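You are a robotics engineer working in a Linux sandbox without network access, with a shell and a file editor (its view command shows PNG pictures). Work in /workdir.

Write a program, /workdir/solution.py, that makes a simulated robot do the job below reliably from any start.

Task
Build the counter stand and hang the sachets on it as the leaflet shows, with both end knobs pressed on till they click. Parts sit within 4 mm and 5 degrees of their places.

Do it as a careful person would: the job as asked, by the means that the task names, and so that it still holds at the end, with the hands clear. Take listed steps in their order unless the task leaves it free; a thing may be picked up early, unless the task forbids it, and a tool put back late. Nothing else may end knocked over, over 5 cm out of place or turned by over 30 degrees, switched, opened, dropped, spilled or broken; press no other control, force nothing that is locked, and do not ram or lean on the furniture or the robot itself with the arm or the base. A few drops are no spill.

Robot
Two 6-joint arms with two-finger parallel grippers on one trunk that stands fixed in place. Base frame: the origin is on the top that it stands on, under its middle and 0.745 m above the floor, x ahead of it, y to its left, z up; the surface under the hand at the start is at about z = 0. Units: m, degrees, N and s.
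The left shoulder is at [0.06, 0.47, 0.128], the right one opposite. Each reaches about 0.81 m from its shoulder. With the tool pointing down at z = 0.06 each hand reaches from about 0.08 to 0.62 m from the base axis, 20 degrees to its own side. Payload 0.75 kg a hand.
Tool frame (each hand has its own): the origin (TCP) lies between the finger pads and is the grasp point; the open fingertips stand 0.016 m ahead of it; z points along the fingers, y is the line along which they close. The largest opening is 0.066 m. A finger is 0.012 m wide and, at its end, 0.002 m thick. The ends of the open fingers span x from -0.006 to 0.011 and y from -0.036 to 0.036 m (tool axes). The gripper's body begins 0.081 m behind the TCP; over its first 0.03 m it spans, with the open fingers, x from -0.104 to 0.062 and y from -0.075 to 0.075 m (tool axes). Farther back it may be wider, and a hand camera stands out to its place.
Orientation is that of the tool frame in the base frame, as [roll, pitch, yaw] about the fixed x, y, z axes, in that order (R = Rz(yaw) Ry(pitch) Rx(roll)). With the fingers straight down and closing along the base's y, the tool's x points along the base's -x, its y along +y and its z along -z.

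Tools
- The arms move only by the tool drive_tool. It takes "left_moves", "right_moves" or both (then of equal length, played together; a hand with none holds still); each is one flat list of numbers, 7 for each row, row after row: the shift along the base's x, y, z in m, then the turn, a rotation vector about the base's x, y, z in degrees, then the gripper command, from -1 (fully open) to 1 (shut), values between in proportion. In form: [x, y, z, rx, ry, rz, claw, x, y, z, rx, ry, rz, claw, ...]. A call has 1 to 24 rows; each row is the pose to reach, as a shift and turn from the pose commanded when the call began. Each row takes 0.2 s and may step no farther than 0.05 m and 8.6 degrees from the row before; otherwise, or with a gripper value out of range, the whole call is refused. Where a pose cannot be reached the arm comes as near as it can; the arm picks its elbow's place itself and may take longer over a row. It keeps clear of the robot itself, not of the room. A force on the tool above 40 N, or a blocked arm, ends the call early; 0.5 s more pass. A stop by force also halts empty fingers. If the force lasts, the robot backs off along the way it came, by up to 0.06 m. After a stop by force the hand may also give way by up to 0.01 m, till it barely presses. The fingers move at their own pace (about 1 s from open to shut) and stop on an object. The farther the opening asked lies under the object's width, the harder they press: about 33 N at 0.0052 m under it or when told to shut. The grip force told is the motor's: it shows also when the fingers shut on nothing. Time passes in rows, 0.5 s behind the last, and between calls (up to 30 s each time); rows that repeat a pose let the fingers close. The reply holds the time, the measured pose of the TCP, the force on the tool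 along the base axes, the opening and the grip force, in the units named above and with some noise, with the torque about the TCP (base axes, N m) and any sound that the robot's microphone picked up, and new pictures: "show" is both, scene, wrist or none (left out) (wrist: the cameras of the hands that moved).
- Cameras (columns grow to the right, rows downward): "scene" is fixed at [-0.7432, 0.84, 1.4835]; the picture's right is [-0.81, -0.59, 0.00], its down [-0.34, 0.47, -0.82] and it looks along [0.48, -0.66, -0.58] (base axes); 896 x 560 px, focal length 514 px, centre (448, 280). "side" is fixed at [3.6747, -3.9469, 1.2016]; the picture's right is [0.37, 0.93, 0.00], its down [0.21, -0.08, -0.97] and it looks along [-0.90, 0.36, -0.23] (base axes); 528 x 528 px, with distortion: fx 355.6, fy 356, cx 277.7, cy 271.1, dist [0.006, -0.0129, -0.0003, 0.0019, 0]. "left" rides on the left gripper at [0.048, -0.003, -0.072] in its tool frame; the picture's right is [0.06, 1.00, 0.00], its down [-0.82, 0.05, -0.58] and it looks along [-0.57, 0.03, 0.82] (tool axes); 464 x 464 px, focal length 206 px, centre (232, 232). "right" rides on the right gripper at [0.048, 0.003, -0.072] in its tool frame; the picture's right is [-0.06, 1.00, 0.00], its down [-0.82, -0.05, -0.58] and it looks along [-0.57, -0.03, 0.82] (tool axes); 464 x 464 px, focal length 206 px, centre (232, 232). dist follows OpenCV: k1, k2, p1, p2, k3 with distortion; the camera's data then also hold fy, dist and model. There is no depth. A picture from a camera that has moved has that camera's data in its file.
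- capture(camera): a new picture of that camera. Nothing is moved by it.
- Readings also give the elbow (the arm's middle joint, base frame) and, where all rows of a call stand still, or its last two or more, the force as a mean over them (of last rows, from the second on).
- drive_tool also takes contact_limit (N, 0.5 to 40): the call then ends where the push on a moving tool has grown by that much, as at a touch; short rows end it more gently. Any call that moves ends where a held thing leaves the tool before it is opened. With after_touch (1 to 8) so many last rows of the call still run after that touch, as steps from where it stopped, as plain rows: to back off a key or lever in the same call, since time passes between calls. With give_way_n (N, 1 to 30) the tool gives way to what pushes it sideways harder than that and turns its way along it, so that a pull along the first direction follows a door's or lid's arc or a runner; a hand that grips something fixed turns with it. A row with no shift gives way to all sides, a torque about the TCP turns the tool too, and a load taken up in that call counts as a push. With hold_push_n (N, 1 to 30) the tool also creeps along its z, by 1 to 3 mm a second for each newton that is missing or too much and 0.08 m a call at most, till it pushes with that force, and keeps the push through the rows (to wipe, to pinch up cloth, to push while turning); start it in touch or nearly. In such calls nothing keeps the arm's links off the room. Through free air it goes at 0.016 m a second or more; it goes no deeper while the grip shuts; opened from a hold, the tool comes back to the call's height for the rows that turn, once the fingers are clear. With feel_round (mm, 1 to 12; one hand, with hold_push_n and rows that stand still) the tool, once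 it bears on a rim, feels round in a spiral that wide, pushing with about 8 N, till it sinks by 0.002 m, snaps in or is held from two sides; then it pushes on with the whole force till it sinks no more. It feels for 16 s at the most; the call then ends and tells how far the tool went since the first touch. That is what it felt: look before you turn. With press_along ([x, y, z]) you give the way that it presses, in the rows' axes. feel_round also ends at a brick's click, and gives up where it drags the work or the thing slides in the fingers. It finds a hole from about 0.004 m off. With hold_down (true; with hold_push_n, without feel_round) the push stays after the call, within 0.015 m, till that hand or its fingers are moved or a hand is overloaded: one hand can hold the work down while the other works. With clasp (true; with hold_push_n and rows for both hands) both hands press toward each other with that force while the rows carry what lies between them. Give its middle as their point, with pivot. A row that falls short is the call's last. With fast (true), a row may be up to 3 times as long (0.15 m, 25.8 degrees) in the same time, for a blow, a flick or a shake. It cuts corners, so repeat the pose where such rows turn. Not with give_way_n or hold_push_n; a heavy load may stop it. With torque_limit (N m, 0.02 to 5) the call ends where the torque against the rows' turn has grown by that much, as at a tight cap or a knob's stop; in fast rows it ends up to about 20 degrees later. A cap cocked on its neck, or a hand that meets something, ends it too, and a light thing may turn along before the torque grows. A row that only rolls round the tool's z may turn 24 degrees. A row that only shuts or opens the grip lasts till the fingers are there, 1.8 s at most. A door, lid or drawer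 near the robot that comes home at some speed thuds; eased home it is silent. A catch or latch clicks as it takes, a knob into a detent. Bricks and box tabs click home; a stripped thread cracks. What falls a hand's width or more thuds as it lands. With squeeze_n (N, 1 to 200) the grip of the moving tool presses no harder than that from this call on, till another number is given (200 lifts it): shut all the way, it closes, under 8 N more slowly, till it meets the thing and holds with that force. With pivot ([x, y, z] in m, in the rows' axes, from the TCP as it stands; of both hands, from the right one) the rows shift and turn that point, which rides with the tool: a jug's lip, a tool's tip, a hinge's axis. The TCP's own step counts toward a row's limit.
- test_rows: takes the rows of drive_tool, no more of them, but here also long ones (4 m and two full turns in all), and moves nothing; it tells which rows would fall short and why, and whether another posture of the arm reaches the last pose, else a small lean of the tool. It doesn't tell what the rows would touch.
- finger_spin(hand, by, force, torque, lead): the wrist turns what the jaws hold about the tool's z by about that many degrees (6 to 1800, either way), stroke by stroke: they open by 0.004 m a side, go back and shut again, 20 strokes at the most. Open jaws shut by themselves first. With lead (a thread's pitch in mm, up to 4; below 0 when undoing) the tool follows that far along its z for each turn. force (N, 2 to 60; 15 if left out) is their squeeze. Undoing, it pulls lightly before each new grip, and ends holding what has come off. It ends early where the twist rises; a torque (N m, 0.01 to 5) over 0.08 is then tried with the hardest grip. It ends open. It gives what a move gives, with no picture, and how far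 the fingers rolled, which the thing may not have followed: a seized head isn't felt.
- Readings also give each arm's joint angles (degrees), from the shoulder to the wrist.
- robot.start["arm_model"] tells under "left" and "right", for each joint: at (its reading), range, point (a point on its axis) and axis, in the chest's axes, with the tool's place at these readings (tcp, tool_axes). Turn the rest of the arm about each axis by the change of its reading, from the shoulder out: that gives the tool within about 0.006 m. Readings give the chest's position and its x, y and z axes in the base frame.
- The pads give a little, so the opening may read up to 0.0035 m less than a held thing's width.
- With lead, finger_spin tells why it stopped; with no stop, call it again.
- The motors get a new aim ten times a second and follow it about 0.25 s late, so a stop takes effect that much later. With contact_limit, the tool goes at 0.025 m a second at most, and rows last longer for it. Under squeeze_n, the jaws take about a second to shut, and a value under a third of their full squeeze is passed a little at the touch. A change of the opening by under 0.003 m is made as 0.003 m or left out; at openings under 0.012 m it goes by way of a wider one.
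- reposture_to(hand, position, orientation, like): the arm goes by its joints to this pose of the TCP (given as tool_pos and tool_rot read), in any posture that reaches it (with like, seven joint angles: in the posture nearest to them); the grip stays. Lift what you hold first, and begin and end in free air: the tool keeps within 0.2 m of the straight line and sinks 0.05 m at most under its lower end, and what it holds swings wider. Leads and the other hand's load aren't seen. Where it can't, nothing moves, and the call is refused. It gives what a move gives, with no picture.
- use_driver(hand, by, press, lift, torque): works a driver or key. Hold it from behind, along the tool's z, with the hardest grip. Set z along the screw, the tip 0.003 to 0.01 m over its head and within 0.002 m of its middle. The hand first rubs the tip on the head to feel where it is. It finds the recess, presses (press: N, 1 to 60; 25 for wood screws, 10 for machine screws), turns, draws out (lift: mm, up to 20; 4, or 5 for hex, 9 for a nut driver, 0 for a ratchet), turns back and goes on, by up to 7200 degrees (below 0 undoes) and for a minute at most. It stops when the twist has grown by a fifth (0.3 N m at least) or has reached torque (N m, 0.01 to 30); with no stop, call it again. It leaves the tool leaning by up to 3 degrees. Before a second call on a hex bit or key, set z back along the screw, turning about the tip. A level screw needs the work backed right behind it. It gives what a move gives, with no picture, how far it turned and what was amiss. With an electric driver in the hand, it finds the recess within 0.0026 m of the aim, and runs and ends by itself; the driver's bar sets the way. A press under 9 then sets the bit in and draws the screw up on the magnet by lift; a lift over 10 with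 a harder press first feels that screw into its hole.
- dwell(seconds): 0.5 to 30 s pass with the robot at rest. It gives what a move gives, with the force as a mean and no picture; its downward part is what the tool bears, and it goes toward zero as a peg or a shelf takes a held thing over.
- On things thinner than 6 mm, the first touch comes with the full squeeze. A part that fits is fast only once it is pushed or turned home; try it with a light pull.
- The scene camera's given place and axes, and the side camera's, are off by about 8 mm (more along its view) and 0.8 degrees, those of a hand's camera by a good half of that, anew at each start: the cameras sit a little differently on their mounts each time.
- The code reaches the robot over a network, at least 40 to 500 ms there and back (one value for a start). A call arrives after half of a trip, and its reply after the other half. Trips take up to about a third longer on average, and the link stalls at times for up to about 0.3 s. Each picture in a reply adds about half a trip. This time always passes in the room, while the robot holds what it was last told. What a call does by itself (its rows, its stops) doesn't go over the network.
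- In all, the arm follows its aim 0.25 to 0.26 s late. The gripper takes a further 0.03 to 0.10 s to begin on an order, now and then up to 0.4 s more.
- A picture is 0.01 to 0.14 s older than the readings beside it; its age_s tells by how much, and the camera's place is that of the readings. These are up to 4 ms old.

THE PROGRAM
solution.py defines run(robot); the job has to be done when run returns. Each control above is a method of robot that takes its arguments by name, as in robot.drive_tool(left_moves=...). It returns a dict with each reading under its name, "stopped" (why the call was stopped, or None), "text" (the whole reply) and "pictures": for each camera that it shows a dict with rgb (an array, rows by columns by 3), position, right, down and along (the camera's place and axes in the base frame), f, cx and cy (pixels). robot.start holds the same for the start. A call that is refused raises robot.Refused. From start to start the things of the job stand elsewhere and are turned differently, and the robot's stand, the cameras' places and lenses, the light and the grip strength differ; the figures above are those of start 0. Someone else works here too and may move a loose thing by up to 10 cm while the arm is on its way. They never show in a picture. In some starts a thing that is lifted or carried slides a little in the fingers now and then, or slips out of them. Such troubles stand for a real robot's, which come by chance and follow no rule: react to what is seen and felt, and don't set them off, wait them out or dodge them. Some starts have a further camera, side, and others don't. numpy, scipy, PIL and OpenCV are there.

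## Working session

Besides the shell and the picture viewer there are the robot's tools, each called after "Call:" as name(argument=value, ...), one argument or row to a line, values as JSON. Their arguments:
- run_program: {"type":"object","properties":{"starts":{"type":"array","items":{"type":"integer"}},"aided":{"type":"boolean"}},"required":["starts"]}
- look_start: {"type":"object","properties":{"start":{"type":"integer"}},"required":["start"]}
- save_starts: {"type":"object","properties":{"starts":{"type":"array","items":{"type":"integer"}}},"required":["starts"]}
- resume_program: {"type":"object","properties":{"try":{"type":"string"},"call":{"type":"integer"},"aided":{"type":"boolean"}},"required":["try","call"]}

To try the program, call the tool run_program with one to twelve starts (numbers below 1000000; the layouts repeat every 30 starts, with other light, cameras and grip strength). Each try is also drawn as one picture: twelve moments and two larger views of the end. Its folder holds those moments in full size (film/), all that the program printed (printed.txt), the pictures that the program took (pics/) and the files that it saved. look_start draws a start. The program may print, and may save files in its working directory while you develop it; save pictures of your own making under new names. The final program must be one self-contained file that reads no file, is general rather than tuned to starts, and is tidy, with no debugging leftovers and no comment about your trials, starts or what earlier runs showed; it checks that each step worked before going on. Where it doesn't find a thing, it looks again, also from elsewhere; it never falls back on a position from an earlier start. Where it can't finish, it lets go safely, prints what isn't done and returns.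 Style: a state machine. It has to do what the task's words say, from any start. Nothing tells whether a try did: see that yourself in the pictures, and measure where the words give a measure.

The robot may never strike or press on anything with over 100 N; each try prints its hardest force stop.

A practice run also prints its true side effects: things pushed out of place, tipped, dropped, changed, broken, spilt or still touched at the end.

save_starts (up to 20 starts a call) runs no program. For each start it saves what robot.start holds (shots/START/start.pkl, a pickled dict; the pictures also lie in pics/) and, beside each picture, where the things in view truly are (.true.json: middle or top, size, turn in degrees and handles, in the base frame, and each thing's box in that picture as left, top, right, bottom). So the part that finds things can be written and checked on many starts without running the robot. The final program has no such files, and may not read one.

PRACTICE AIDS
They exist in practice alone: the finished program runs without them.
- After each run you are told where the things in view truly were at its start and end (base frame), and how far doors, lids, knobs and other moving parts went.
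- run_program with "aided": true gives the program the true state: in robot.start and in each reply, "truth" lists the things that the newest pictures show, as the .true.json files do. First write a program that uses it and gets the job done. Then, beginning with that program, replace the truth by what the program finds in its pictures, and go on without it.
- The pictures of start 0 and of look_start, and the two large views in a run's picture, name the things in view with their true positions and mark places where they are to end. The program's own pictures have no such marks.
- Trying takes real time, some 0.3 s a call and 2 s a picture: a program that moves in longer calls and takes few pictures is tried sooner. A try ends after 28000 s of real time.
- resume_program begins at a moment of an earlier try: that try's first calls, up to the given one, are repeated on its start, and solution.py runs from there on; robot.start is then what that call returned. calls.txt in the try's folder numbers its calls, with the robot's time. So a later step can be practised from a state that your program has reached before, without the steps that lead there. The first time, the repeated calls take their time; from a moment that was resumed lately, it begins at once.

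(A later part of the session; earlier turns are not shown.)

```bash
cd /workdir && cat src/80_job.py
```

```text
# ----------------------------------------------------------------------------
# The job, as a state machine: each state does one thing and returns the next.
# ----------------------------------------------------------------------------
FOOT_DRAG, FOOT_LIFT = 9.0, 6.0                 # N at the pin while the foot is swung
SHOVE_PRESS = 4.0                               # N on a sachet that is dragged
KNOB_PUSHES = (10, 16, 21, 25, 29, 33, 37)      # N, one after the other till the knob clicks
DOME_GAP, DOME_BACK = 12 * MM, 17 * MM          # the fingertips' gap on a knob's dome, and how far that is behind their grasp
TRIALS = [radius * MM * np.array([math.cos(2.4 * k), math.sin(2.4 * k)])       # how far aside each trial on a pin is made
          for k, radius in enumerate((0, 0, 1.5, 1.8, 2, 2.3))]
SWEEP = [np.array([x, y, 0]) for x in (0.16, 0.36) for y in (-0.42, -0.22, -0.05, 0.05, 0.22, 0.42)]
SWEEP += [np.array([0.02, y, 0]) for y in (-0.2, 0.2)]
SLIDES = np.array([-25, -12, 12, 25]) * MM      # by which a sachet that is seen edge on may be moved and still seem in place
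TALLEST = 0.14      # of the loose things; the hands stay over it while one is lost


def levelled(T, about):
    """A pose that is nearly upright, set quite upright about a point of the thing."""
    return turned(T, swing(T[:3, 2], EZ), apply(T, about)) if T[2, 2] > math.cos(4 * DEG) else T


def gripping(arm, grasp):
    return max(grasp.width - 4.5 * MM, 0.8 * MM) < arm.width < grasp.width + 3 * MM


def covers_hole(arm):
    """Whether the fingers pinch a sachet so near its hole that the peg would meet them."""
    hole = apply(arm.grip, SACHET_HOLE_Z * EZ)
    return (norm((FINGER_BALLS[:, :3] - hole)[:, ::2]) - FINGER_BALLS[:, 3]).min() < PEG_RADIUS + 1.5 * MM


class Job:
    MOST_TROUBLES = 25

    def __init__(self, robot):
        self.rig = Rig(robot)
        self.arms, self.bench = self.rig.arms, Bench(self.rig)
        self.planner, self.places = Planner(self.bench), leaflet()
        self.carry = self.seat = self.swing = None
        self.watched, self.unchecked, self.doubts = False, False, []
        self.troubles = self.setbacks = self.swings = self.corrections = 0

    def run(self, state):
        while state:
            try:
                state = state()
            except Trouble as trouble:
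                self.note(trouble)
                state = self.recover if self.troubles < self.MOST_TROUBLES else self.finish

    def note(self, trouble):
        print("Trouble:", trouble)
        self.troubles += 1

    # Moves.
    def travel(self, hand, onward, opening):
        """Takes a hand, clear of everything, to the start of a joint path; the other hand makes way if need be."""
        arm, other = self.arms[hand], self.arms[other_hand(hand)]
        width = arm.width if arm.held else max(opening, arm.width)
        for making_way in (False, True):
            if making_way:
                self.rest(other.hand)
            cloud = arm_cloud(other, other.q, other.width)
            if Room(arm, [cloud]).gaps(onward, width, True).min() > 0.02:
                route = self.bench.room(hand, extra=[cloud]).route(arm.q, onward[0], width, making_way)
                if route is not None:
                    return self.run_route(arm, route, opening)
        raise Trouble("no clear way was found for the %s hand" % hand)

    def run_route(self, arm, route, opening):
        arm.opening = opening
        rows = [paced({arm.hand: part}, STEADY if clearance < 0.025 else 0.03 if arm.held else FAST)[arm.hand] for part, clearance in route]
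        self.rig.follow({arm.hand: np.vstack(rows)})
        if arm.adrift:
            self.rig.synchronise(arm.hand)
        if arm.held:
            arm.held.T = arm.tool @ arm.grip

    def rest(self, hand):
        arm, other = self.arms[hand], self.arms[other_hand(hand)]
        if np.abs(arm.q - rest_joints(arm)).max() > 2 * DEG:
            route = self.bench.room(hand, extra=[arm_cloud(other, other.q, other.width)]).route(arm.q, rest_joints(arm), arm.width)
            if route is None:
                raise Trouble("the %s hand finds no clear way back" % hand)
            self.run_route(arm, route, arm.opening)

    def approach(self, hand, opening, *poses):
        """Travels to the first of the tool poses, with the way through the others free of the other arm."""
        self.travel(hand, self.arms[hand].line(*poses), opening)

    def watch(self, hand, target, points, extra=(), screens=(), floor=0.0, **wishes):
        """Brings a hand's camera to see the points; tells whether it could."""
        arm, other = self.arms[hand], self.arms[other_hand(hand)]
        room = self.bench.room(hand, extra=[arm_cloud(other, other.q, other.width), *extra], floor=floor)
        for goal in self.planner.vantage(hand, target, points, room, screens, **wishes):
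            route = room.route(arm.q, goal, arm.width, thorough=False)
            if route is not None:
                self.run_route(arm, route, arm.opening)
                return True
        return False

    def take(self, hand, thing, grasp, stance, onward=()):
        """Brings a hand down on a thing, steering by its camera, and closes it; gives the tool pose aimed at."""
        arm, rig = self.arms[hand], self.rig
        tips = apply(grasp.G, (FINGER_X, 0, FINGER_TIP - 8 * MM))
        self.bench.views = []
        self.approach(hand, grasp.opening, shifted(stance @ grasp.G, HOVER * EZ), stance @ grasp.G, *onward)
        for rise, reach in ((0.025, 1.3), (0, 0.5)):
            view = self.bench.look(hand)
            thing.T, expected = levelled(thing.T, thing.shape.middle), thing.middle
            slides = SLIDES if rise and thing.shape is SACHET and thing.upright else ()
            seen = self.bench.sight(thing, [view], loose_freedom(thing.shape, reach, 0.3), slides=slides)
            thing.lost = not seen or norm(thing.middle - expected) > 11 * MM
            SHOT(self, [view], apply(thing.T, tips))  #dev
            if thing.lost:
                raise Trouble("the %s is not where it was" % thing)
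            thing.T = spun_like(thing.shape, thing.T, stance)
            goal = shifted(levelled(thing.T, tips) @ grasp.G, rise * EZ)
            rig.move(hand, shifted(goal, (arm.tool[2, 3] - goal[2, 3]) * 0.7 * EZ), goal)
        rig.settle(hand, goal, np.zeros(3), 1.2 * MM)
        if gap(arm.tool, goal)[0] > 4.5 * MM:
            self.planner.failures += [self.carry] * 2 * bool(self.carry)
            rig.move(hand, shifted(arm.tool, HOVER * EZ))
            raise Trouble("the %s hand does not get to the %s" % (hand, thing))
        rig.set_fingers(hand, 0.0, grasp.squeeze)
        LOG("grip", arm.width / MM, grasp.width / MM, (arm.tool[:3, 3] - goal[:3, 3]) / MM)  #dev
        if not gripping(arm, grasp):
            thing.lost = True
            rig.set_fingers(hand, grasp.opening)
            rig.move(hand, shifted(arm.tool, HOVER * EZ))
            raise Trouble("the fingers did not close on the %s" % thing)
        return goal

    def draw_off(self):
        """Takes the held thing off the pins or the peg, if it is on them; tells whether it was."""
        arm, place = self.arms[self.carry.hand], self.carry.place
        arm.held.T = arm.tool @ arm.grip
        way = place.way_out(arm.held) if place else []
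        if way:
            here = place.miss(arm.held).mean(0) * (place.along == 0, 0, 1)
            self.rig.move(arm.hand, *[shifted(arm.tool, place.seat()[:3, :3] @ (shift - here)) for shift in way], speed=CREEP, free=False)
        return bool(way)

    def let_go(self, back=None):
        """Opens the hand and draws it back, the usual way for its grasp or by a given shift."""
        arm = self.arms[self.carry.hand]
        back = HOVER * (arm.tool @ arm.grip)[:3, :3] @ arm.grasp.back if back is None else back
        arm.held = None
        self.rig.set_fingers(arm.hand, arm.grasp.opening)
        self.rig.move(arm.hand, shifted(arm.tool, back), speed=SLOW * 1.5)

    # Looks.
    def stand(self):
        return [place.thing for place in self.places if place.thing and place.shape not in (SACHET, KNOB)]

    def vacant(self):
        """The vacant places of the first step that is not done."""
        vacant = [place for place in self.places if place.thing is None]
        return [place for place in vacant if place.step == vacant[0].step]

    def sense(self, reach=0.3):
        """Looks with both hands at the carried thing and at what is to bear it; a knob is all but hidden by the fingers."""
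        hand, thing, place = self.carry.hand, self.carry.thing, self.carry.place
        target, held = apply(place.seat(), place.holes.mean(0)), self.arms[hand].held
        supports = [support.thing for support in place.supports if support.shape is not FOOT]
        for reach in (reach, 1.2, 2.5):
            views = [self.bench.look(h) for h in (hand, other_hand(hand))[:1 + self.watched]]
            seen = self.bench.align(views, self.stand(), supports + [thing] * (not held), target, reach)
            SHOT(self, views, target)  #dev
            if seen - {thing} and (thing in seen or thing.shape is KNOB):
                return
        if not seen - {thing}:
            self.doubts = [self.foot().middle]
            raise Trouble("the stand is not seen where it was")
        thing.lost = not held
        raise Trouble("the %s is not seen %s" % (thing, "in the hand" if held else "on the stand"))

    def observe(self, anew):
        """Brings the free hand to see the held thing and its place, if `anew` from another side than before, and looks."""
        _, hand, thing, grasp, _, goal, place = self.carry
        arm, other, final = self.arms[hand], self.arms[other_hand(hand)], goal @ inv(self.arms[hand].grip)
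        way = arm.line(arm.tool, final, shifted(final, HOVER * goal[:3, :3] @ grasp.back))
        holes = sorted(apply(place.seat() @ pose(place.poised), place.holes), key=lambda hole: norm(hole - SHOULDER[other.hand]))
        own, former = (holes[0] - (looker.tool @ looker.model.mount())[:3, 3] for looker in (arm, other))
        self.watched = self.watch(
            other.hand, 0.8 * holes[0] + 0.2 * holes[-1], np.vstack([hole + 12 * MM * SPHERE for hole in holes[:1] + holes]),
            [arm_cloud(arm, way[::3], grasp.opening)],
            hand_planes(arm.tool, arm.width) + [planes for seen in self.bench.present() if seen is not thing for planes in seen.planes()],
            unlike=[unit(own), unit(own * (1, 1, 0)), *[unit(former), unit(former * (1, 1, 0))] * anew])
        self.sense(1.0)
        self.sense(0.6)

    def aim(self, seat, shift):
        """The tool pose that has the held thing at a shift from its seat."""
        arm = self.arms[self.carry.hand]
        return arm.bias @ spun_like(arm.held.shape, seat @ pose(shift), arm.held.T) @ inv(arm.grip)

    def look_over(self, spots):
        """Views of the spots from high up, each from another side than those before."""
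        views = []
        for k, spot in enumerate(spots):
            hands = sorted(HANDS, key=lambda hand: norm(spot - SHOULDER[hand]) + 0.12 * (hand == HANDS[k % 2]))
            sights = [unit(spot - view.eye) for view in self.bench.views + views if norm((spot - view.eye)[:2]) < 0.3]
            points = spot + 0.08 * SPHERE * (1, 1, 0)
            screens = [planes for thing in self.stand() for planes in thing.planes()]
            for hand in hands:
                if self.watch(hand, spot, points, screens=screens, floor=TALLEST, unlike=sights[-4:], distance=0.3, pitch=60 * DEG):
                    views.append(self.bench.look(hand))
                    break
        return views

    # States.
    def survey(self):
        self.bench.survey()
        return self.choose

    def choose(self):
        """Decides what is next: to look for a thing, to check the work, or to go on with the first step that is not done."""
        vacant, self.carry, self.setbacks = self.vacant(), None, 0
        if self.doubts or self.sought():
            return self.search
        if self.unchecked and all(place.shape is not SACHET for place in vacant):
            return self.inspect
        if not any(place.takes(thing) and not thing.lost for place in vacant for thing in self.bench.loose(self.places)):
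            return self.finish
        if vacant[0].shape is FOOT:
            return self.clear_way
        move = self.planner.next_move(self.places, vacant)
        if isinstance(move, Shove):
            return functools.partial(self.shove, move)
        self.carry = move
        return self.pick

    def sought(self):
        """The lost things that are worth another search; those that are needed now are worth more."""
        return [thing for thing in self.bench.things
                if thing.lost and thing.searches < 2 + 2 * any(place.takes(thing) for place in self.vacant())]

    def search(self):
        """Looks around where things went missing or went wrong, and the next time all over the bench."""
        bench, sought = self.bench, self.sought()
        near = self.doubts + [thing.middle for thing in sought if not thing.searches]
        spots = [point * (1, 1, 0) + 0.04 * axis_rot(2, k * math.pi / 2) @ EX for point in near[:2] for k in range(4)]
        self.doubts = []
        for thing in sought:
            thing.searches += 1
        views = self.look_over(spots or SWEEP)
        bench.review(views, bench.loose(self.places[1:] if len(self.stand()) == 1 else self.places))
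        for place, thing in itertools.product(self.vacant(), sought):
            if thing.lost and place.takes(thing) and place.shape is not FOOT and not place.thing:
                thing.T = place.seat()
                thing.lost = not bench.sight(thing, best_views(thing, views), loose_freedom(thing.shape, 1.5, 0.5), least=0.4)
                if not thing.lost and place.holds(thing) and place.shape is not KNOB:
                    place.admit(thing)
        SHOT(self, views, np.zeros(3))  #dev
        return self.choose

    def foot(self):
        return next(thing for thing in self.bench.things if thing.shape is FOOT)

    def clear_way(self):
        """Plans how the heavy foot is walked round to face the robot, and stands aside what is in its way."""
        foot, planner = self.foot(), self.planner
        yaw = yaw_of(foot.T[:3, 0])
        astray = max(abs(foot.T[0, 3] - STAND_X) / 0.03, abs(wrap(math.pi - yaw)) / (9 * DEG))
        if astray > 1 + 0.25 * max(self.swings - 3, 0):
            walks = planner.walks(foot)
            self.swing = cheapest(planner.swing(foot, walk) for walk in walks if walk.cost < walks[0].cost + 1.5)
            walk = self.swing or walks[0]
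            swept, later = ([Thing(FOOT, foot.colour, T) for T in poses] for poses in (walk.path, walk.later))
            others = [thing for thing in self.bench.loose(self.places) if thing is not foot]
            for thing in sorted(others, key=lambda thing: -thing.middle[2]):
                if (covered([thing]) & covered(swept, 0.008)).any():
                    self.carry = planner.parking(thing, keep_out=covered(swept + later, 0.04))
                    if self.carry:
                        return self.pick
            if self.swing:
                return self.walk
            if astray > 2:
                pins = np.vstack([apply(T, box([0], [walk.y], (0.04, 0.08, 0.12))) for T in walk.path[:4]])
                self.carry = planner.clearing(pins, others, covered(swept + later, 0.07))
                if self.carry:
                    return self.pick
        foot.T, self.places[0].thing = flat_pose(*foot.T[:2, 3], 0, yaw), foot
        return self.choose

    def walk(self):
        """Swings one end of the foot by its pin, easing its weight."""
        foot, rig, (_, _, path, _, hand, grasp) = self.foot(), self.rig, self.swing
        arm = self.arms[hand]
        self.swings += 1
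        grip = inv(path[0]) @ self.take(hand, foot, grasp, path[0], path[1:] @ grasp.G)
        try:
            rig.drag(hand, path @ grip, FOOT_DRAG, FOOT_LIFT)
        except Trouble as trouble:
            self.note(trouble)
            rig.bumps = []
        foot.T, foot.lost = path[norm((path @ grip - arm.tool)[:, :3, 3]).argmin()], True
        rig.set_fingers(hand, grasp.opening)
        rig.move(hand, shifted(arm.tool, HOVER * EZ), speed=STEADY)
        view = self.bench.look(hand)
        foot.lost = not self.bench.sight(foot, [view], freedom(5 * MM, 2 * MM, 0.3 * DEG, 2.5 * DEG))
        SHOT(self, [view], foot.middle)  #dev
        LOG("foot", foot.T[:2, 3] / MM, yaw_of(foot.T[:3, 0]) / DEG, "planned", path[-1][:2, 3] / MM, yaw_of(path[-1][:3, 0]) / DEG)  #dev
        return self.choose

    def shove(self, plan):
        """Moves a thing out of a tight spot with the fingertips; where it has got to is then looked for."""
        _, hand, thing, (entry, start, end, away), press, goal = plan
        thing.shoves += 1
        self.bench.views = []
        self.approach(hand, SHOVE_GAP, entry, start, end, away)
        self.rig.move(hand, start, free=False)
        thing.T, thing.lost = goal, True
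        self.rig.drag(hand, np.array([blend(start, end, share) for share in np.linspace(0, 1, 8)]), 1 + 2 * press, -SHOVE_PRESS * press)
        SHOT(self, [self.bench.look(hand)], thing.middle)  #dev
        self.rig.move(hand, away, free=False)
        return self.choose

    def pick(self):
        _, hand, thing, grasp, stance, _, place = self.carry
        arm = self.arms[hand]
        goal = self.take(hand, thing, grasp, stance)
        arm.held, arm.grasp, self.rig.clicks = thing, grasp, 0
        arm.grip = shifted(inv(grasp.G), (inv(arm.tool) @ goal)[:3, 3] * (1, 0, 1))
        if not self.draw_off():
            self.rig.move(hand, shifted(arm.tool, HOVER * EZ), speed=STEADY)
        seen = self.bench.measure_grip(arm)
        if not gripping(arm, grasp):
            raise Trouble("the %s did not stay in the hand" % thing)
        if not seen and thing.misgrips < 2 and goal[2, 3] < TALLEST:
            self.rig.move(hand, goal, free=False)
            self.let_go(HOVER * EZ)
            thing.T, thing.lost, thing.misgrips = stance, True, thing.misgrips + 1
            raise Trouble("the %s does not sit in the hand as it should" % thing)
        return self.bring if place else self.park

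    def park(self):
        """Sets the held thing down on the bench."""
        hand, goal = self.carry.hand, self.carry.goal
        arm, thing = self.arms[hand], self.carry.thing
        self.approach(hand, 0.0, shifted(goal, HOVER * EZ) @ inv(arm.grip), goal @ inv(arm.grip))
        self.bench.measure_grip(arm)
        self.rig.move(hand, shifted(goal, 8 * MM * EZ) @ inv(arm.grip))
        self.rig.move(hand, shifted(goal, -3 * MM * EZ) @ inv(arm.grip), speed=CREEP, free=False)
        thing.T, thing.parked = arm.tool @ arm.grip, thing.parked + 1
        LOG("parked at", thing.T[:3, 3] / MM)  #dev
        thing.T[2, 3] = goal[2, 3]
        self.let_go()
        view = self.bench.look(hand)
        thing.lost = not self.bench.sight(thing, [view], loose_freedom(thing.shape, 1.0, 0.4))
        SHOT(self, [view], thing.middle)  #dev
        return self.choose

    def bring(self):
        """Carries the thing to just before its place, and the other hand to where it sees both."""
        hand, place = self.carry.hand, self.carry.place
        arm, seat = self.arms[hand], place.seat()
        final = self.carry.goal @ inv(arm.grip)
        self.approach(hand, 0.0, shifted(final, apply(seat, place.ready) - self.carry.goal[:3, 3]), final)
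        for arm in self.arms.values():
            arm.bias = np.eye(4)
        self.observe(anew=self.setbacks > 0)
        return self.engage

    def engage(self):
        """Lines the holes up with the pins or the peg and tries them on, a little aside if they bear on the tips."""
        hand, thing, place = self.carry.hand, self.carry.thing, self.carry.place
        for attempt, step in enumerate(TRIALS):
            aside = np.insert(step, place.along, 0)
            for _ in range(4 if attempt < 2 else 2):
                self.rig.move(hand, self.aim(place.seat(), place.poised + aside))
                self.sense()
                miss = place.miss(thing, place.poised + aside)
                LOG("poised", miss / MM, angle(thing.T[:3, 2], EZ) / DEG)  #dev
                if norm(np.delete(miss, place.along, 1)).max() < place.play and np.abs(miss[:, place.along]).max() < 2.5 * MM:
                    break
            if thing.shape is SACHET and covers_hole(self.arms[hand]):
                self.setbacks += 1
                raise Trouble("the fingers cover the hole of the %s" % thing)
            self.seat = place.seat() @ pose(aside)
            for stage in place.entry:
                self.rig.move(hand, *[self.aim(self.seat, shift) for shift in stage], speed=CREEP, free=False)
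                self.sense()
                miss = place.miss(thing, stage[-1])
                LOG("entry", miss / MM, angle(thing.T[:3, 2], EZ) / DEG)  #dev
                if miss[:, place.along].max() > 3.5 * MM or norm(np.delete(miss, place.along, 1)).max() > 5 * MM:
                    break
            else:
                return self.press if thing.shape is KNOB else self.release if underhand(thing.shape, self.carry.grasp) else self.lower
            self.draw_off()
            if attempt in (1, 3):
                self.observe(anew=True)
            else:
                self.sense(1.2)
        raise Trouble("the %s does not go on" % thing)

    def lower(self):
        """Runs the thing home."""
        hand, thing, place = self.carry.hand, self.carry.thing, self.carry.place
        way = place.onward
        for _ in range(3):
            self.rig.move(hand, *[self.aim(self.seat, shift) for shift in way], speed=CREEP, free=False)
            self.sense()
            miss = place.miss(thing)[:, place.along]
            LOG("home", place.miss(thing) / MM, angle(thing.T[:3, 2], EZ) / DEG)  #dev
            if np.abs(miss).max() < {SACHET: 1.2, POST: 5}.get(thing.shape, 3) * MM:
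                break
            way = [way[-1] - 0.6 * np.clip(miss.mean(), -3 * MM, 3 * MM) * np.eye(3)[place.along]]
        if norm(place.miss(thing)).max() > 7 * MM:
            raise Trouble("the %s does not go home" % thing)
        return self.release

    def press(self):
        """Sets the fingertips on the knob's dome and presses harder and harder till it clicks."""
        arm, rig = self.arms[self.carry.hand], self.rig
        touch = arm.tool @ pose(-DOME_BACK * EZ)
        self.let_go(-(DOME_BACK + 6 * MM) * touch[:3, 2])
        if not rig.clicks:
            rig.set_fingers(arm.hand, DOME_GAP)
            rig.move(arm.hand, touch, speed=CREEP, free=False)
            rest = arm.q
            try:
                for force in itertools.takewhile(lambda _: not rig.clicks, KNOB_PUSHES):
                    rig.push(arm.hand, rest, -force * EZ)
                    LOG("push", force, (arm.tool - arm.model.tool(rest))[:3, 3] / MM, arm.width / MM)  #dev
                SHOT(self, [self.bench.look(h) for h in HANDS], self.carry.thing.middle)  #dev
                rig.push(arm.hand, rest, np.zeros(3))
            except Trouble as trouble:
                self.note(trouble)
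                rig.bumps = []
            rig.set_fingers(arm.hand, arm.grasp.opening)
        rig.move(arm.hand, shifted(arm.tool, 0.7 * HOVER * EZ), speed=SLOW * 1.5)
        if not rig.clicks:
            raise Trouble("the knob does not click")
        return self.check

    def release(self):
        thing = self.carry.thing
        self.let_go()
        if underhand(thing.shape, self.carry.grasp):
            thing.T = spun_like(thing.shape, self.carry.place.seat(), thing.T)
        return self.check

    def check(self):
        """Looks whether the thing sits in its place."""
        thing, place = self.carry.thing, self.carry.place
        if thing.shape is not KNOB:
            self.sense(1.5)
            LOG("left", place.miss(thing) / MM, gap(spun_like(thing.shape, place.seat(), thing.T), thing.T)[1] / DEG)  #dev
            if not place.holds(thing):
                self.sense(1.0)
                self.corrections += 1
                if not place.holds(thing) and (self.corrections < 8 or norm(place.miss(thing)).max() > 8 * MM):
                    raise Trouble("the %s does not sit in its place" % thing)
        place.admit(thing)
        self.unchecked = thing.shape is SACHET or not self.vacant()
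        return self.choose

    def inspect(self):
        """Looks at the front of the stand with both hands; the place of a sachet that is gone or astray is vacant again."""
        hung = [place for place in self.places if place.thing and place.shape is SACHET]
        row = hung[-len(PEG_YS):]
        self.unchecked = False
        row.sort(key=lambda place: -place.thing.middle[1])
        for hand, near in zip(HANDS, (row[:2], row[2:])):
            holes = np.array([apply(place.thing.T, place.holes[0]) for place in near])
            screens = [planes for thing in self.stand() for planes in thing.planes()]
            if not self.watch(hand, holes.mean(0), np.vstack([hole + 15 * MM * SPHERE for hole in holes]), screens=screens,
                              unlike=[EX], pitch=45 * DEG):
                continue
            for reach in (1.0, 0.6):
                view = self.bench.look(hand)
                seen = self.bench.align([view], self.stand(), [place.thing for place in near], holes.mean(0), reach)
                SHOT(self, [view], holes.mean(0))  #dev
            for place in near:
                LOG("inspect", place, place.thing in seen, place.miss(place.thing) / MM, gap(spun_like(SACHET, place.seat(), place.thing.T), place.thing.T)[1] / DEG)  #dev
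                thing = place.thing
                thing.lost = thing not in seen and paint_match(thing, thing.T, [view], self.bench.present()) < 0.15
                if thing.lost or not place.holds(thing) and self.vacant() and self.corrections < 8:
                    print("The %s is not in its place any more." % thing)
                    place.thing, self.corrections = None, self.corrections + 1
        return self.choose

    def recover(self):
        """Goes on after a trouble: with what the hand still holds, or else from a new look at the bench."""
        carry, self.setbacks = self.carry, self.setbacks + 1
        self.planner.failures += [carry] * bool(carry)
        self.doubts, self.rig.bumps = self.doubts + self.rig.bumps, []
        arm = self.arms[carry.hand] if carry else None
        if arm and arm.held and arm.width < arm.grasp.width and not gripping(arm, arm.grasp):
            arm.held.T, arm.held.lost, arm.held = arm.tool @ arm.grip, True, None
        for empty in self.arms.values():
            if not empty.held and empty.opening == 0:
                self.rig.set_fingers(empty.hand, empty.width + 15 * MM)
        if not (arm and arm.held):
            return self.choose
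        if arm.held.shape is KNOB and self.rig.clicks and carry.place and carry.place.way_out(arm.held):
            return self.release
        self.draw_off()
        if not self.bench.measure_grip(arm) or self.setbacks > 1:
            self.carry = self.planner.parking(arm.held) or carry._replace(goal=carry.stance, place=None)
        return self.bring if self.carry.place else self.park

    def finish(self):
        """Sets down what is still held, takes the hands clear and tells what is not done."""
        for hand, arm in self.arms.items():
            try:
                if arm.held:
                    self.draw_off()
                    self.carry = self.planner.parking(arm.held) or self.carry._replace(goal=self.carry.stance, place=None)
                    self.park()
                self.rest(hand)
            except Trouble as trouble:
                self.note(trouble)
        undone = [str(place) for place in self.places if place.thing is None]
        print("Not done: " + "; ".join(undone) if undone else "The stand is built.")


def run(robot):
    job = Job(robot)
    job.run(job.survey)
```

```bash
cd /workdir && cat dev/hook.py && cat dev/sh.py && cat dev/lg.sh && cat dev/ed.py
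```

```text
# dev only: logging, overlay shots, checkpoints
import pickle as _pk, time as _tm, traceback as _tb, builtins as _bi
_S = dict(calls=0, t=0.0, shots=0, t0=_tm.time(), views=[])
def _fmt(a):
    if isinstance(a, (list, np.ndarray)) and len(a) and not isinstance(np.ravel(a)[0], str): return '[' + ' '.join('%.1f' % x for x in np.ravel(a)) + ']'
    if isinstance(a, (float, np.floating)): return '%.2f' % a
    return str(a)
def LOG(*a):
    with open('log.txt', 'a') as f: f.write('%d %.0f ' % (_S['calls'], _S['t']) + ' '.join(map(_fmt, a)) + '\n')
def print(*a): LOG('PRINT', *a); _bi.print(_S['calls'], *[str(x)[:150] for x in a])
class _P(_pk.Pickler):
    def persistent_id(s, o):
        if isinstance(o, Shape): return ('shape', o.kind)
        if isinstance(o, type) and globals().get(o.__name__) is o and o.__module__ == Shape.__module__: return ('cls', o.__name__)
        if isinstance(o, _Rec): return ('robot', 0)
class _U(_pk.Unpickler):
    def persistent_load(s, p):
        if p[0] == 'shape': return globals()[p[1].upper()]
        return globals()[p[1]] if p[0] == 'cls' else _S.get('robot')
def SHOT(job, views, target):
    _S['shots'] += 1; os.makedirs('s', exist_ok=True)
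    with open('s/%d.pkl' % _S['calls'], 'wb') as f:
        _P(f).dump(dict(views=views, target=np.array(target), things=_S['job'].bench.things, carry=_S['job'].carry, grips={h: (a.grip, a.held) for h, a in _S['job'].arms.items()}))
class _Rec:
    def __init__(s, robot): s._r = robot; s.Refused = robot.Refused; s.start = robot.start
    def __getattr__(s, n):
        def f(**k):
            r = getattr(s._r, n)(**k); _S['calls'] += 1; _S['t'] = r.get('time', _S['t'])
            extra = [l for l in r['text'].split('\n') if not l.startswith(('time', 'left', 'right', 'chest'))] if n != 'capture' else []
            extra = [l for l in extra if 'stops so far' not in l and 'head pan' not in l]
            if _S.get('forces') and n != 'capture': LOG('F', *[x for h in HANDS for x in (h[0], np.array(r[h + '_contact_force']), r[h + '_width'] / MM)])
            if extra: LOG('REPLY', n, *extra)
            _S['reply'] = r
            return r
        return f
def VERDICT(name, job):
    if name == 'check' and job.carry.thing.shape is not SACHET: return
    T = _S['robot'].capture(camera='scene')['truth']; T = T['things'] if isinstance(T, dict) else T
    with open('truth.pkl', 'ab') as f: _pk.dump((_S['calls'], name, T), f)
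    foot = next((t for t in T if t['name'] == 'stand foot'), None)
    if not foot: return
    yaw = (foot['yaw'] - 90) * DEG; yaw += math.pi * (math.cos(yaw) > 0)
    F = flat_pose(*foot['centre'][:2], 0, yaw) @ pose(-0.035 * EX); out = []
    for t in T:
        p = apply(inv(F), np.array(t['centre'])) / MM
        if t is foot or abs(p[0]) > 70 or abs(p[1]) > 140 or p[2] < 40: continue
        k = t['name'].split()[-1]
        want = dict(post=[(0, y, z) for y in (-115, 115) for z in (82, 199)], rail=[(23.5, 0, 126.5), (23.5, 0, 243.5)], sign=[(0, 0, 279)],
                    sachet=[(32, y, z) for y in PEG_YS / MM for z in (89.3, 206.3)]).get(k)
        if want is None or (name != 'finish' and k != 'sachet'): continue
        d = min((p - w for w in np.array(want, float)), key=norm)
        if name == 'check' and norm(apply(inv(job.foot().T), job.carry.thing.middle) / MM - p) > 25: continue
        out.append('%s[%.0f %.0f %.0f y%d t%d]' % (t['name'][:4], *d, 0 if k == 'post' else (t['yaw'] - foot['yaw'] + 90) % 180 - 90, t['tilt']))
    LOG('TRUE', *out)
def _wrap(name):
    f = getattr(Job, name)
    def g(self, *args):
        _S['job'] = self
        if name not in ('choose', 'clear_way') or True:
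            os.makedirs('c', exist_ok=True)
            if name != 'survey' and not os.path.exists('c/%d.pkl' % _S['calls']):
                with open('c/%d.pkl' % _S['calls'], 'wb') as o: _P(o).dump((self, name, _S['calls']))
        c = self.carry
        if args: LOG('shove', args[0].hand, args[0].thing, args[0].press, args[0].tools[1:3, :3, 3] / MM, 'lean', angle(args[0].tools[0, :3, 2], -EZ) / DEG)
        LOG('==', name, *((c.hand, c.thing, c.place or c.goal[:2, 3] / MM, 'lean', round(angle(c.grasp.G[:3, 2], -EZ) / DEG), 'cost', c.cost) if name == 'pick' else ()))
        nxt = f(self, *args)
        if name in ('check', 'inspect', 'finish') and 'truth' in _S['robot'].start: VERDICT(name, self)
        return nxt
    setattr(Job, name, g)
for _n in STATES: _wrap(_n)
_learn = Arm.learn
def _l(self, goal):
    with open('err.txt', 'a') as f: f.write('%d %s %s\n' % (_S['calls'], self.hand, ' '.join('%.3f' % x for x in np.r_[self.way, (goal - self.q) / DEG, self.trim[[0, 2]].ravel() / DEG, goal / DEG, (fk(self.hand, self.q) - fk(self.hand, goal))[:3, 3] / MM])))
    _learn(self, goal)
Arm.learn = _l
View.dull = None
def _renew(job):
    new = leaflet(); old = job.places
    for n, o in zip(new, old): n.thing = o.thing
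    if job.carry and job.carry.place: job.carry = job.carry._replace(place=new[old.index(job.carry.place)])
    job.places = new
    class R: start = _pk.load(open('/workdir/shots/0/start.pkl', 'rb')); Refused = KeyError
    fresh = Job(R)
    for a, b in ((job, fresh), (job.bench, fresh.bench), (job.rig, fresh.rig), (job.planner, fresh.planner), *[(job.arms[h], fresh.arms[h]) for h in HANDS], *[(t, Thing(t.shape, t.colour, t.T)) for t in job.bench.things]):
        for k, v in vars(b).items(): vars(a).setdefault(k, v)
Job.MOST_TROUBLES = 7
def run(robot):
    robot = _S['robot'] = _Rec(robot)
    try:
        if RESUME and robot.start['time'] > 0:
            best = min(RESUME.split(','), key=lambda p: sum(np.abs(a.q - ik(h, read_tool(robot.start, h))).sum() for h, a in _U(open(p, 'rb')).load()[0].arms.items())) if ',' in RESUME else RESUME
            job, name, _S['calls'] = _U(open(best, 'rb')).load(); job.troubles = 0; LOG('resumed', best); _renew(job)
            job.run(getattr(job, name))
        else:
            job = Job(robot); job.run(job.survey)
    except Exception:
        LOG('CRASH', _tb.format_exc()); _bi.print('CRASH', _tb.format_exc()[-300:])
    LOG('END real', _tm.time() - _S['t0'], 'cpu', _tm.process_time())
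# python dev/sh.py RUN CALL... [-z half-size] [-n no overlay]: overlay shots -> v/a.png
exec(open('/workdir/dev/u.py').read())
class _U(pickle.Unpickler):
    def persistent_load(s,p):
        if p[0]=='shape': return globals()[p[1].upper()]
        return globals()[p[1]] if p[0]=='cls' else None
def rundir(r):
    if '_start' not in r: r=r.replace('_','_start')
    return glob.glob('/workdir/runs/*'+r)[-1]
def shot(r,c): return _U(open(f'{rundir(r)}/s/{c}.pkl','rb')).load()
def ckpt(r,c): return _U(open(f'{rundir(r)}/c/{c}.pkl','rb')).load()
def crop(v,things,around,size,px=380,others=None):
    c,z=v.project(np.array(around)); r=min(size*v.f/max(z,.03),232) if size else 232
    c=np.clip(c,r,463-r); s=px/(2*r); M=np.array([[s,0,px/2-s*c[0]],[0,s,px/2-s*c[1]]])
    im=cv2.warpAffine(np.uint8(255*np.clip(v.rgb*v.gain/255,0,1)**.75),M,(px,px),flags=cv2.INTER_CUBIC)
    for t in things:
        o=outline(t,t.T,v,in_front(v,t,t.T,things if others is None else others),400)
        if o is None: continue
        for p in v.project(o[0])[0]@M[:,:2].T+M[:,2]: cv2.circle(im,tuple(np.int32(np.round(p*8))),5,(0,255,255),-1,cv2.LINE_AA,3)
    return im
if __name__=='__main__' and sys.argv[0].endswith('sh.py'):
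    A=sys.argv[1:]; size=None; plain='-n' in A; A=[a for a in A if a!='-n']
    if '-z' in A: i=A.index('-z'); size=float(A[i+1]); del A[i:i+2]
    ims=[];lab=[]
    for a in A:
        if '_' in a: r=a; continue
        D=shot(r,a)
        for v in D['views']: ims.append(crop(v,[] if plain else [t for t in solids(D['things']) if not t.lost],D['target'],size)); lab.append(a+v.hand[0])
    tile(ims,min(4,len(ims)),labels=lab)
#!/bin/sh
# sh dev/lg.sh RUN S [from call] : short log
awk -v f=${3:-0} '$1>=f || $1+0==0 && f==0' /workdir/runs/$1_start$2/log.txt | grep -v "find\| sight\|== choose\|== clear\|  saw\|fused\|  aligned\|== bring\|== engage\|== lower\|== park\|== walk" | cut -c1-${4:-170} | awk '{ if ($3=="poised"||$3=="entry"||$3=="home"||$3=="left"||$3=="grip") {c=$1; $1="";$2=""; printf "%s%s;", ($3=="poised"?"":" "c), $0} else printf "\n%s", $0 } END {print ""}' | sed 's/  */ /g; s/poised/p/g'
def sub(f,a,b,n=1):
    import glob
    f=glob.glob('/workdir/src/%s_*.py'%f)[0] if str(f).isdigit() else '/workdir/'+f
    t=open(f).read(); assert t.count(a)==n,(f,a[:60],t.count(a)); open(f,'w').write(t.replace(a,b))
def between(f,a,z,b):
    "replace from a up to (not including) z"
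    import glob
    f=glob.glob('/workdir/src/%s_*.py'%f)[0] if str(f).isdigit() else '/workdir/'+f
    t=open(f).read(); assert t.count(a)==1,(f,a,t.count(a)); i=t.index(a); j=t.index(z,i+len(a)) if z else len(t); open(f,'w').write(t[:i]+b+t[j:])
```

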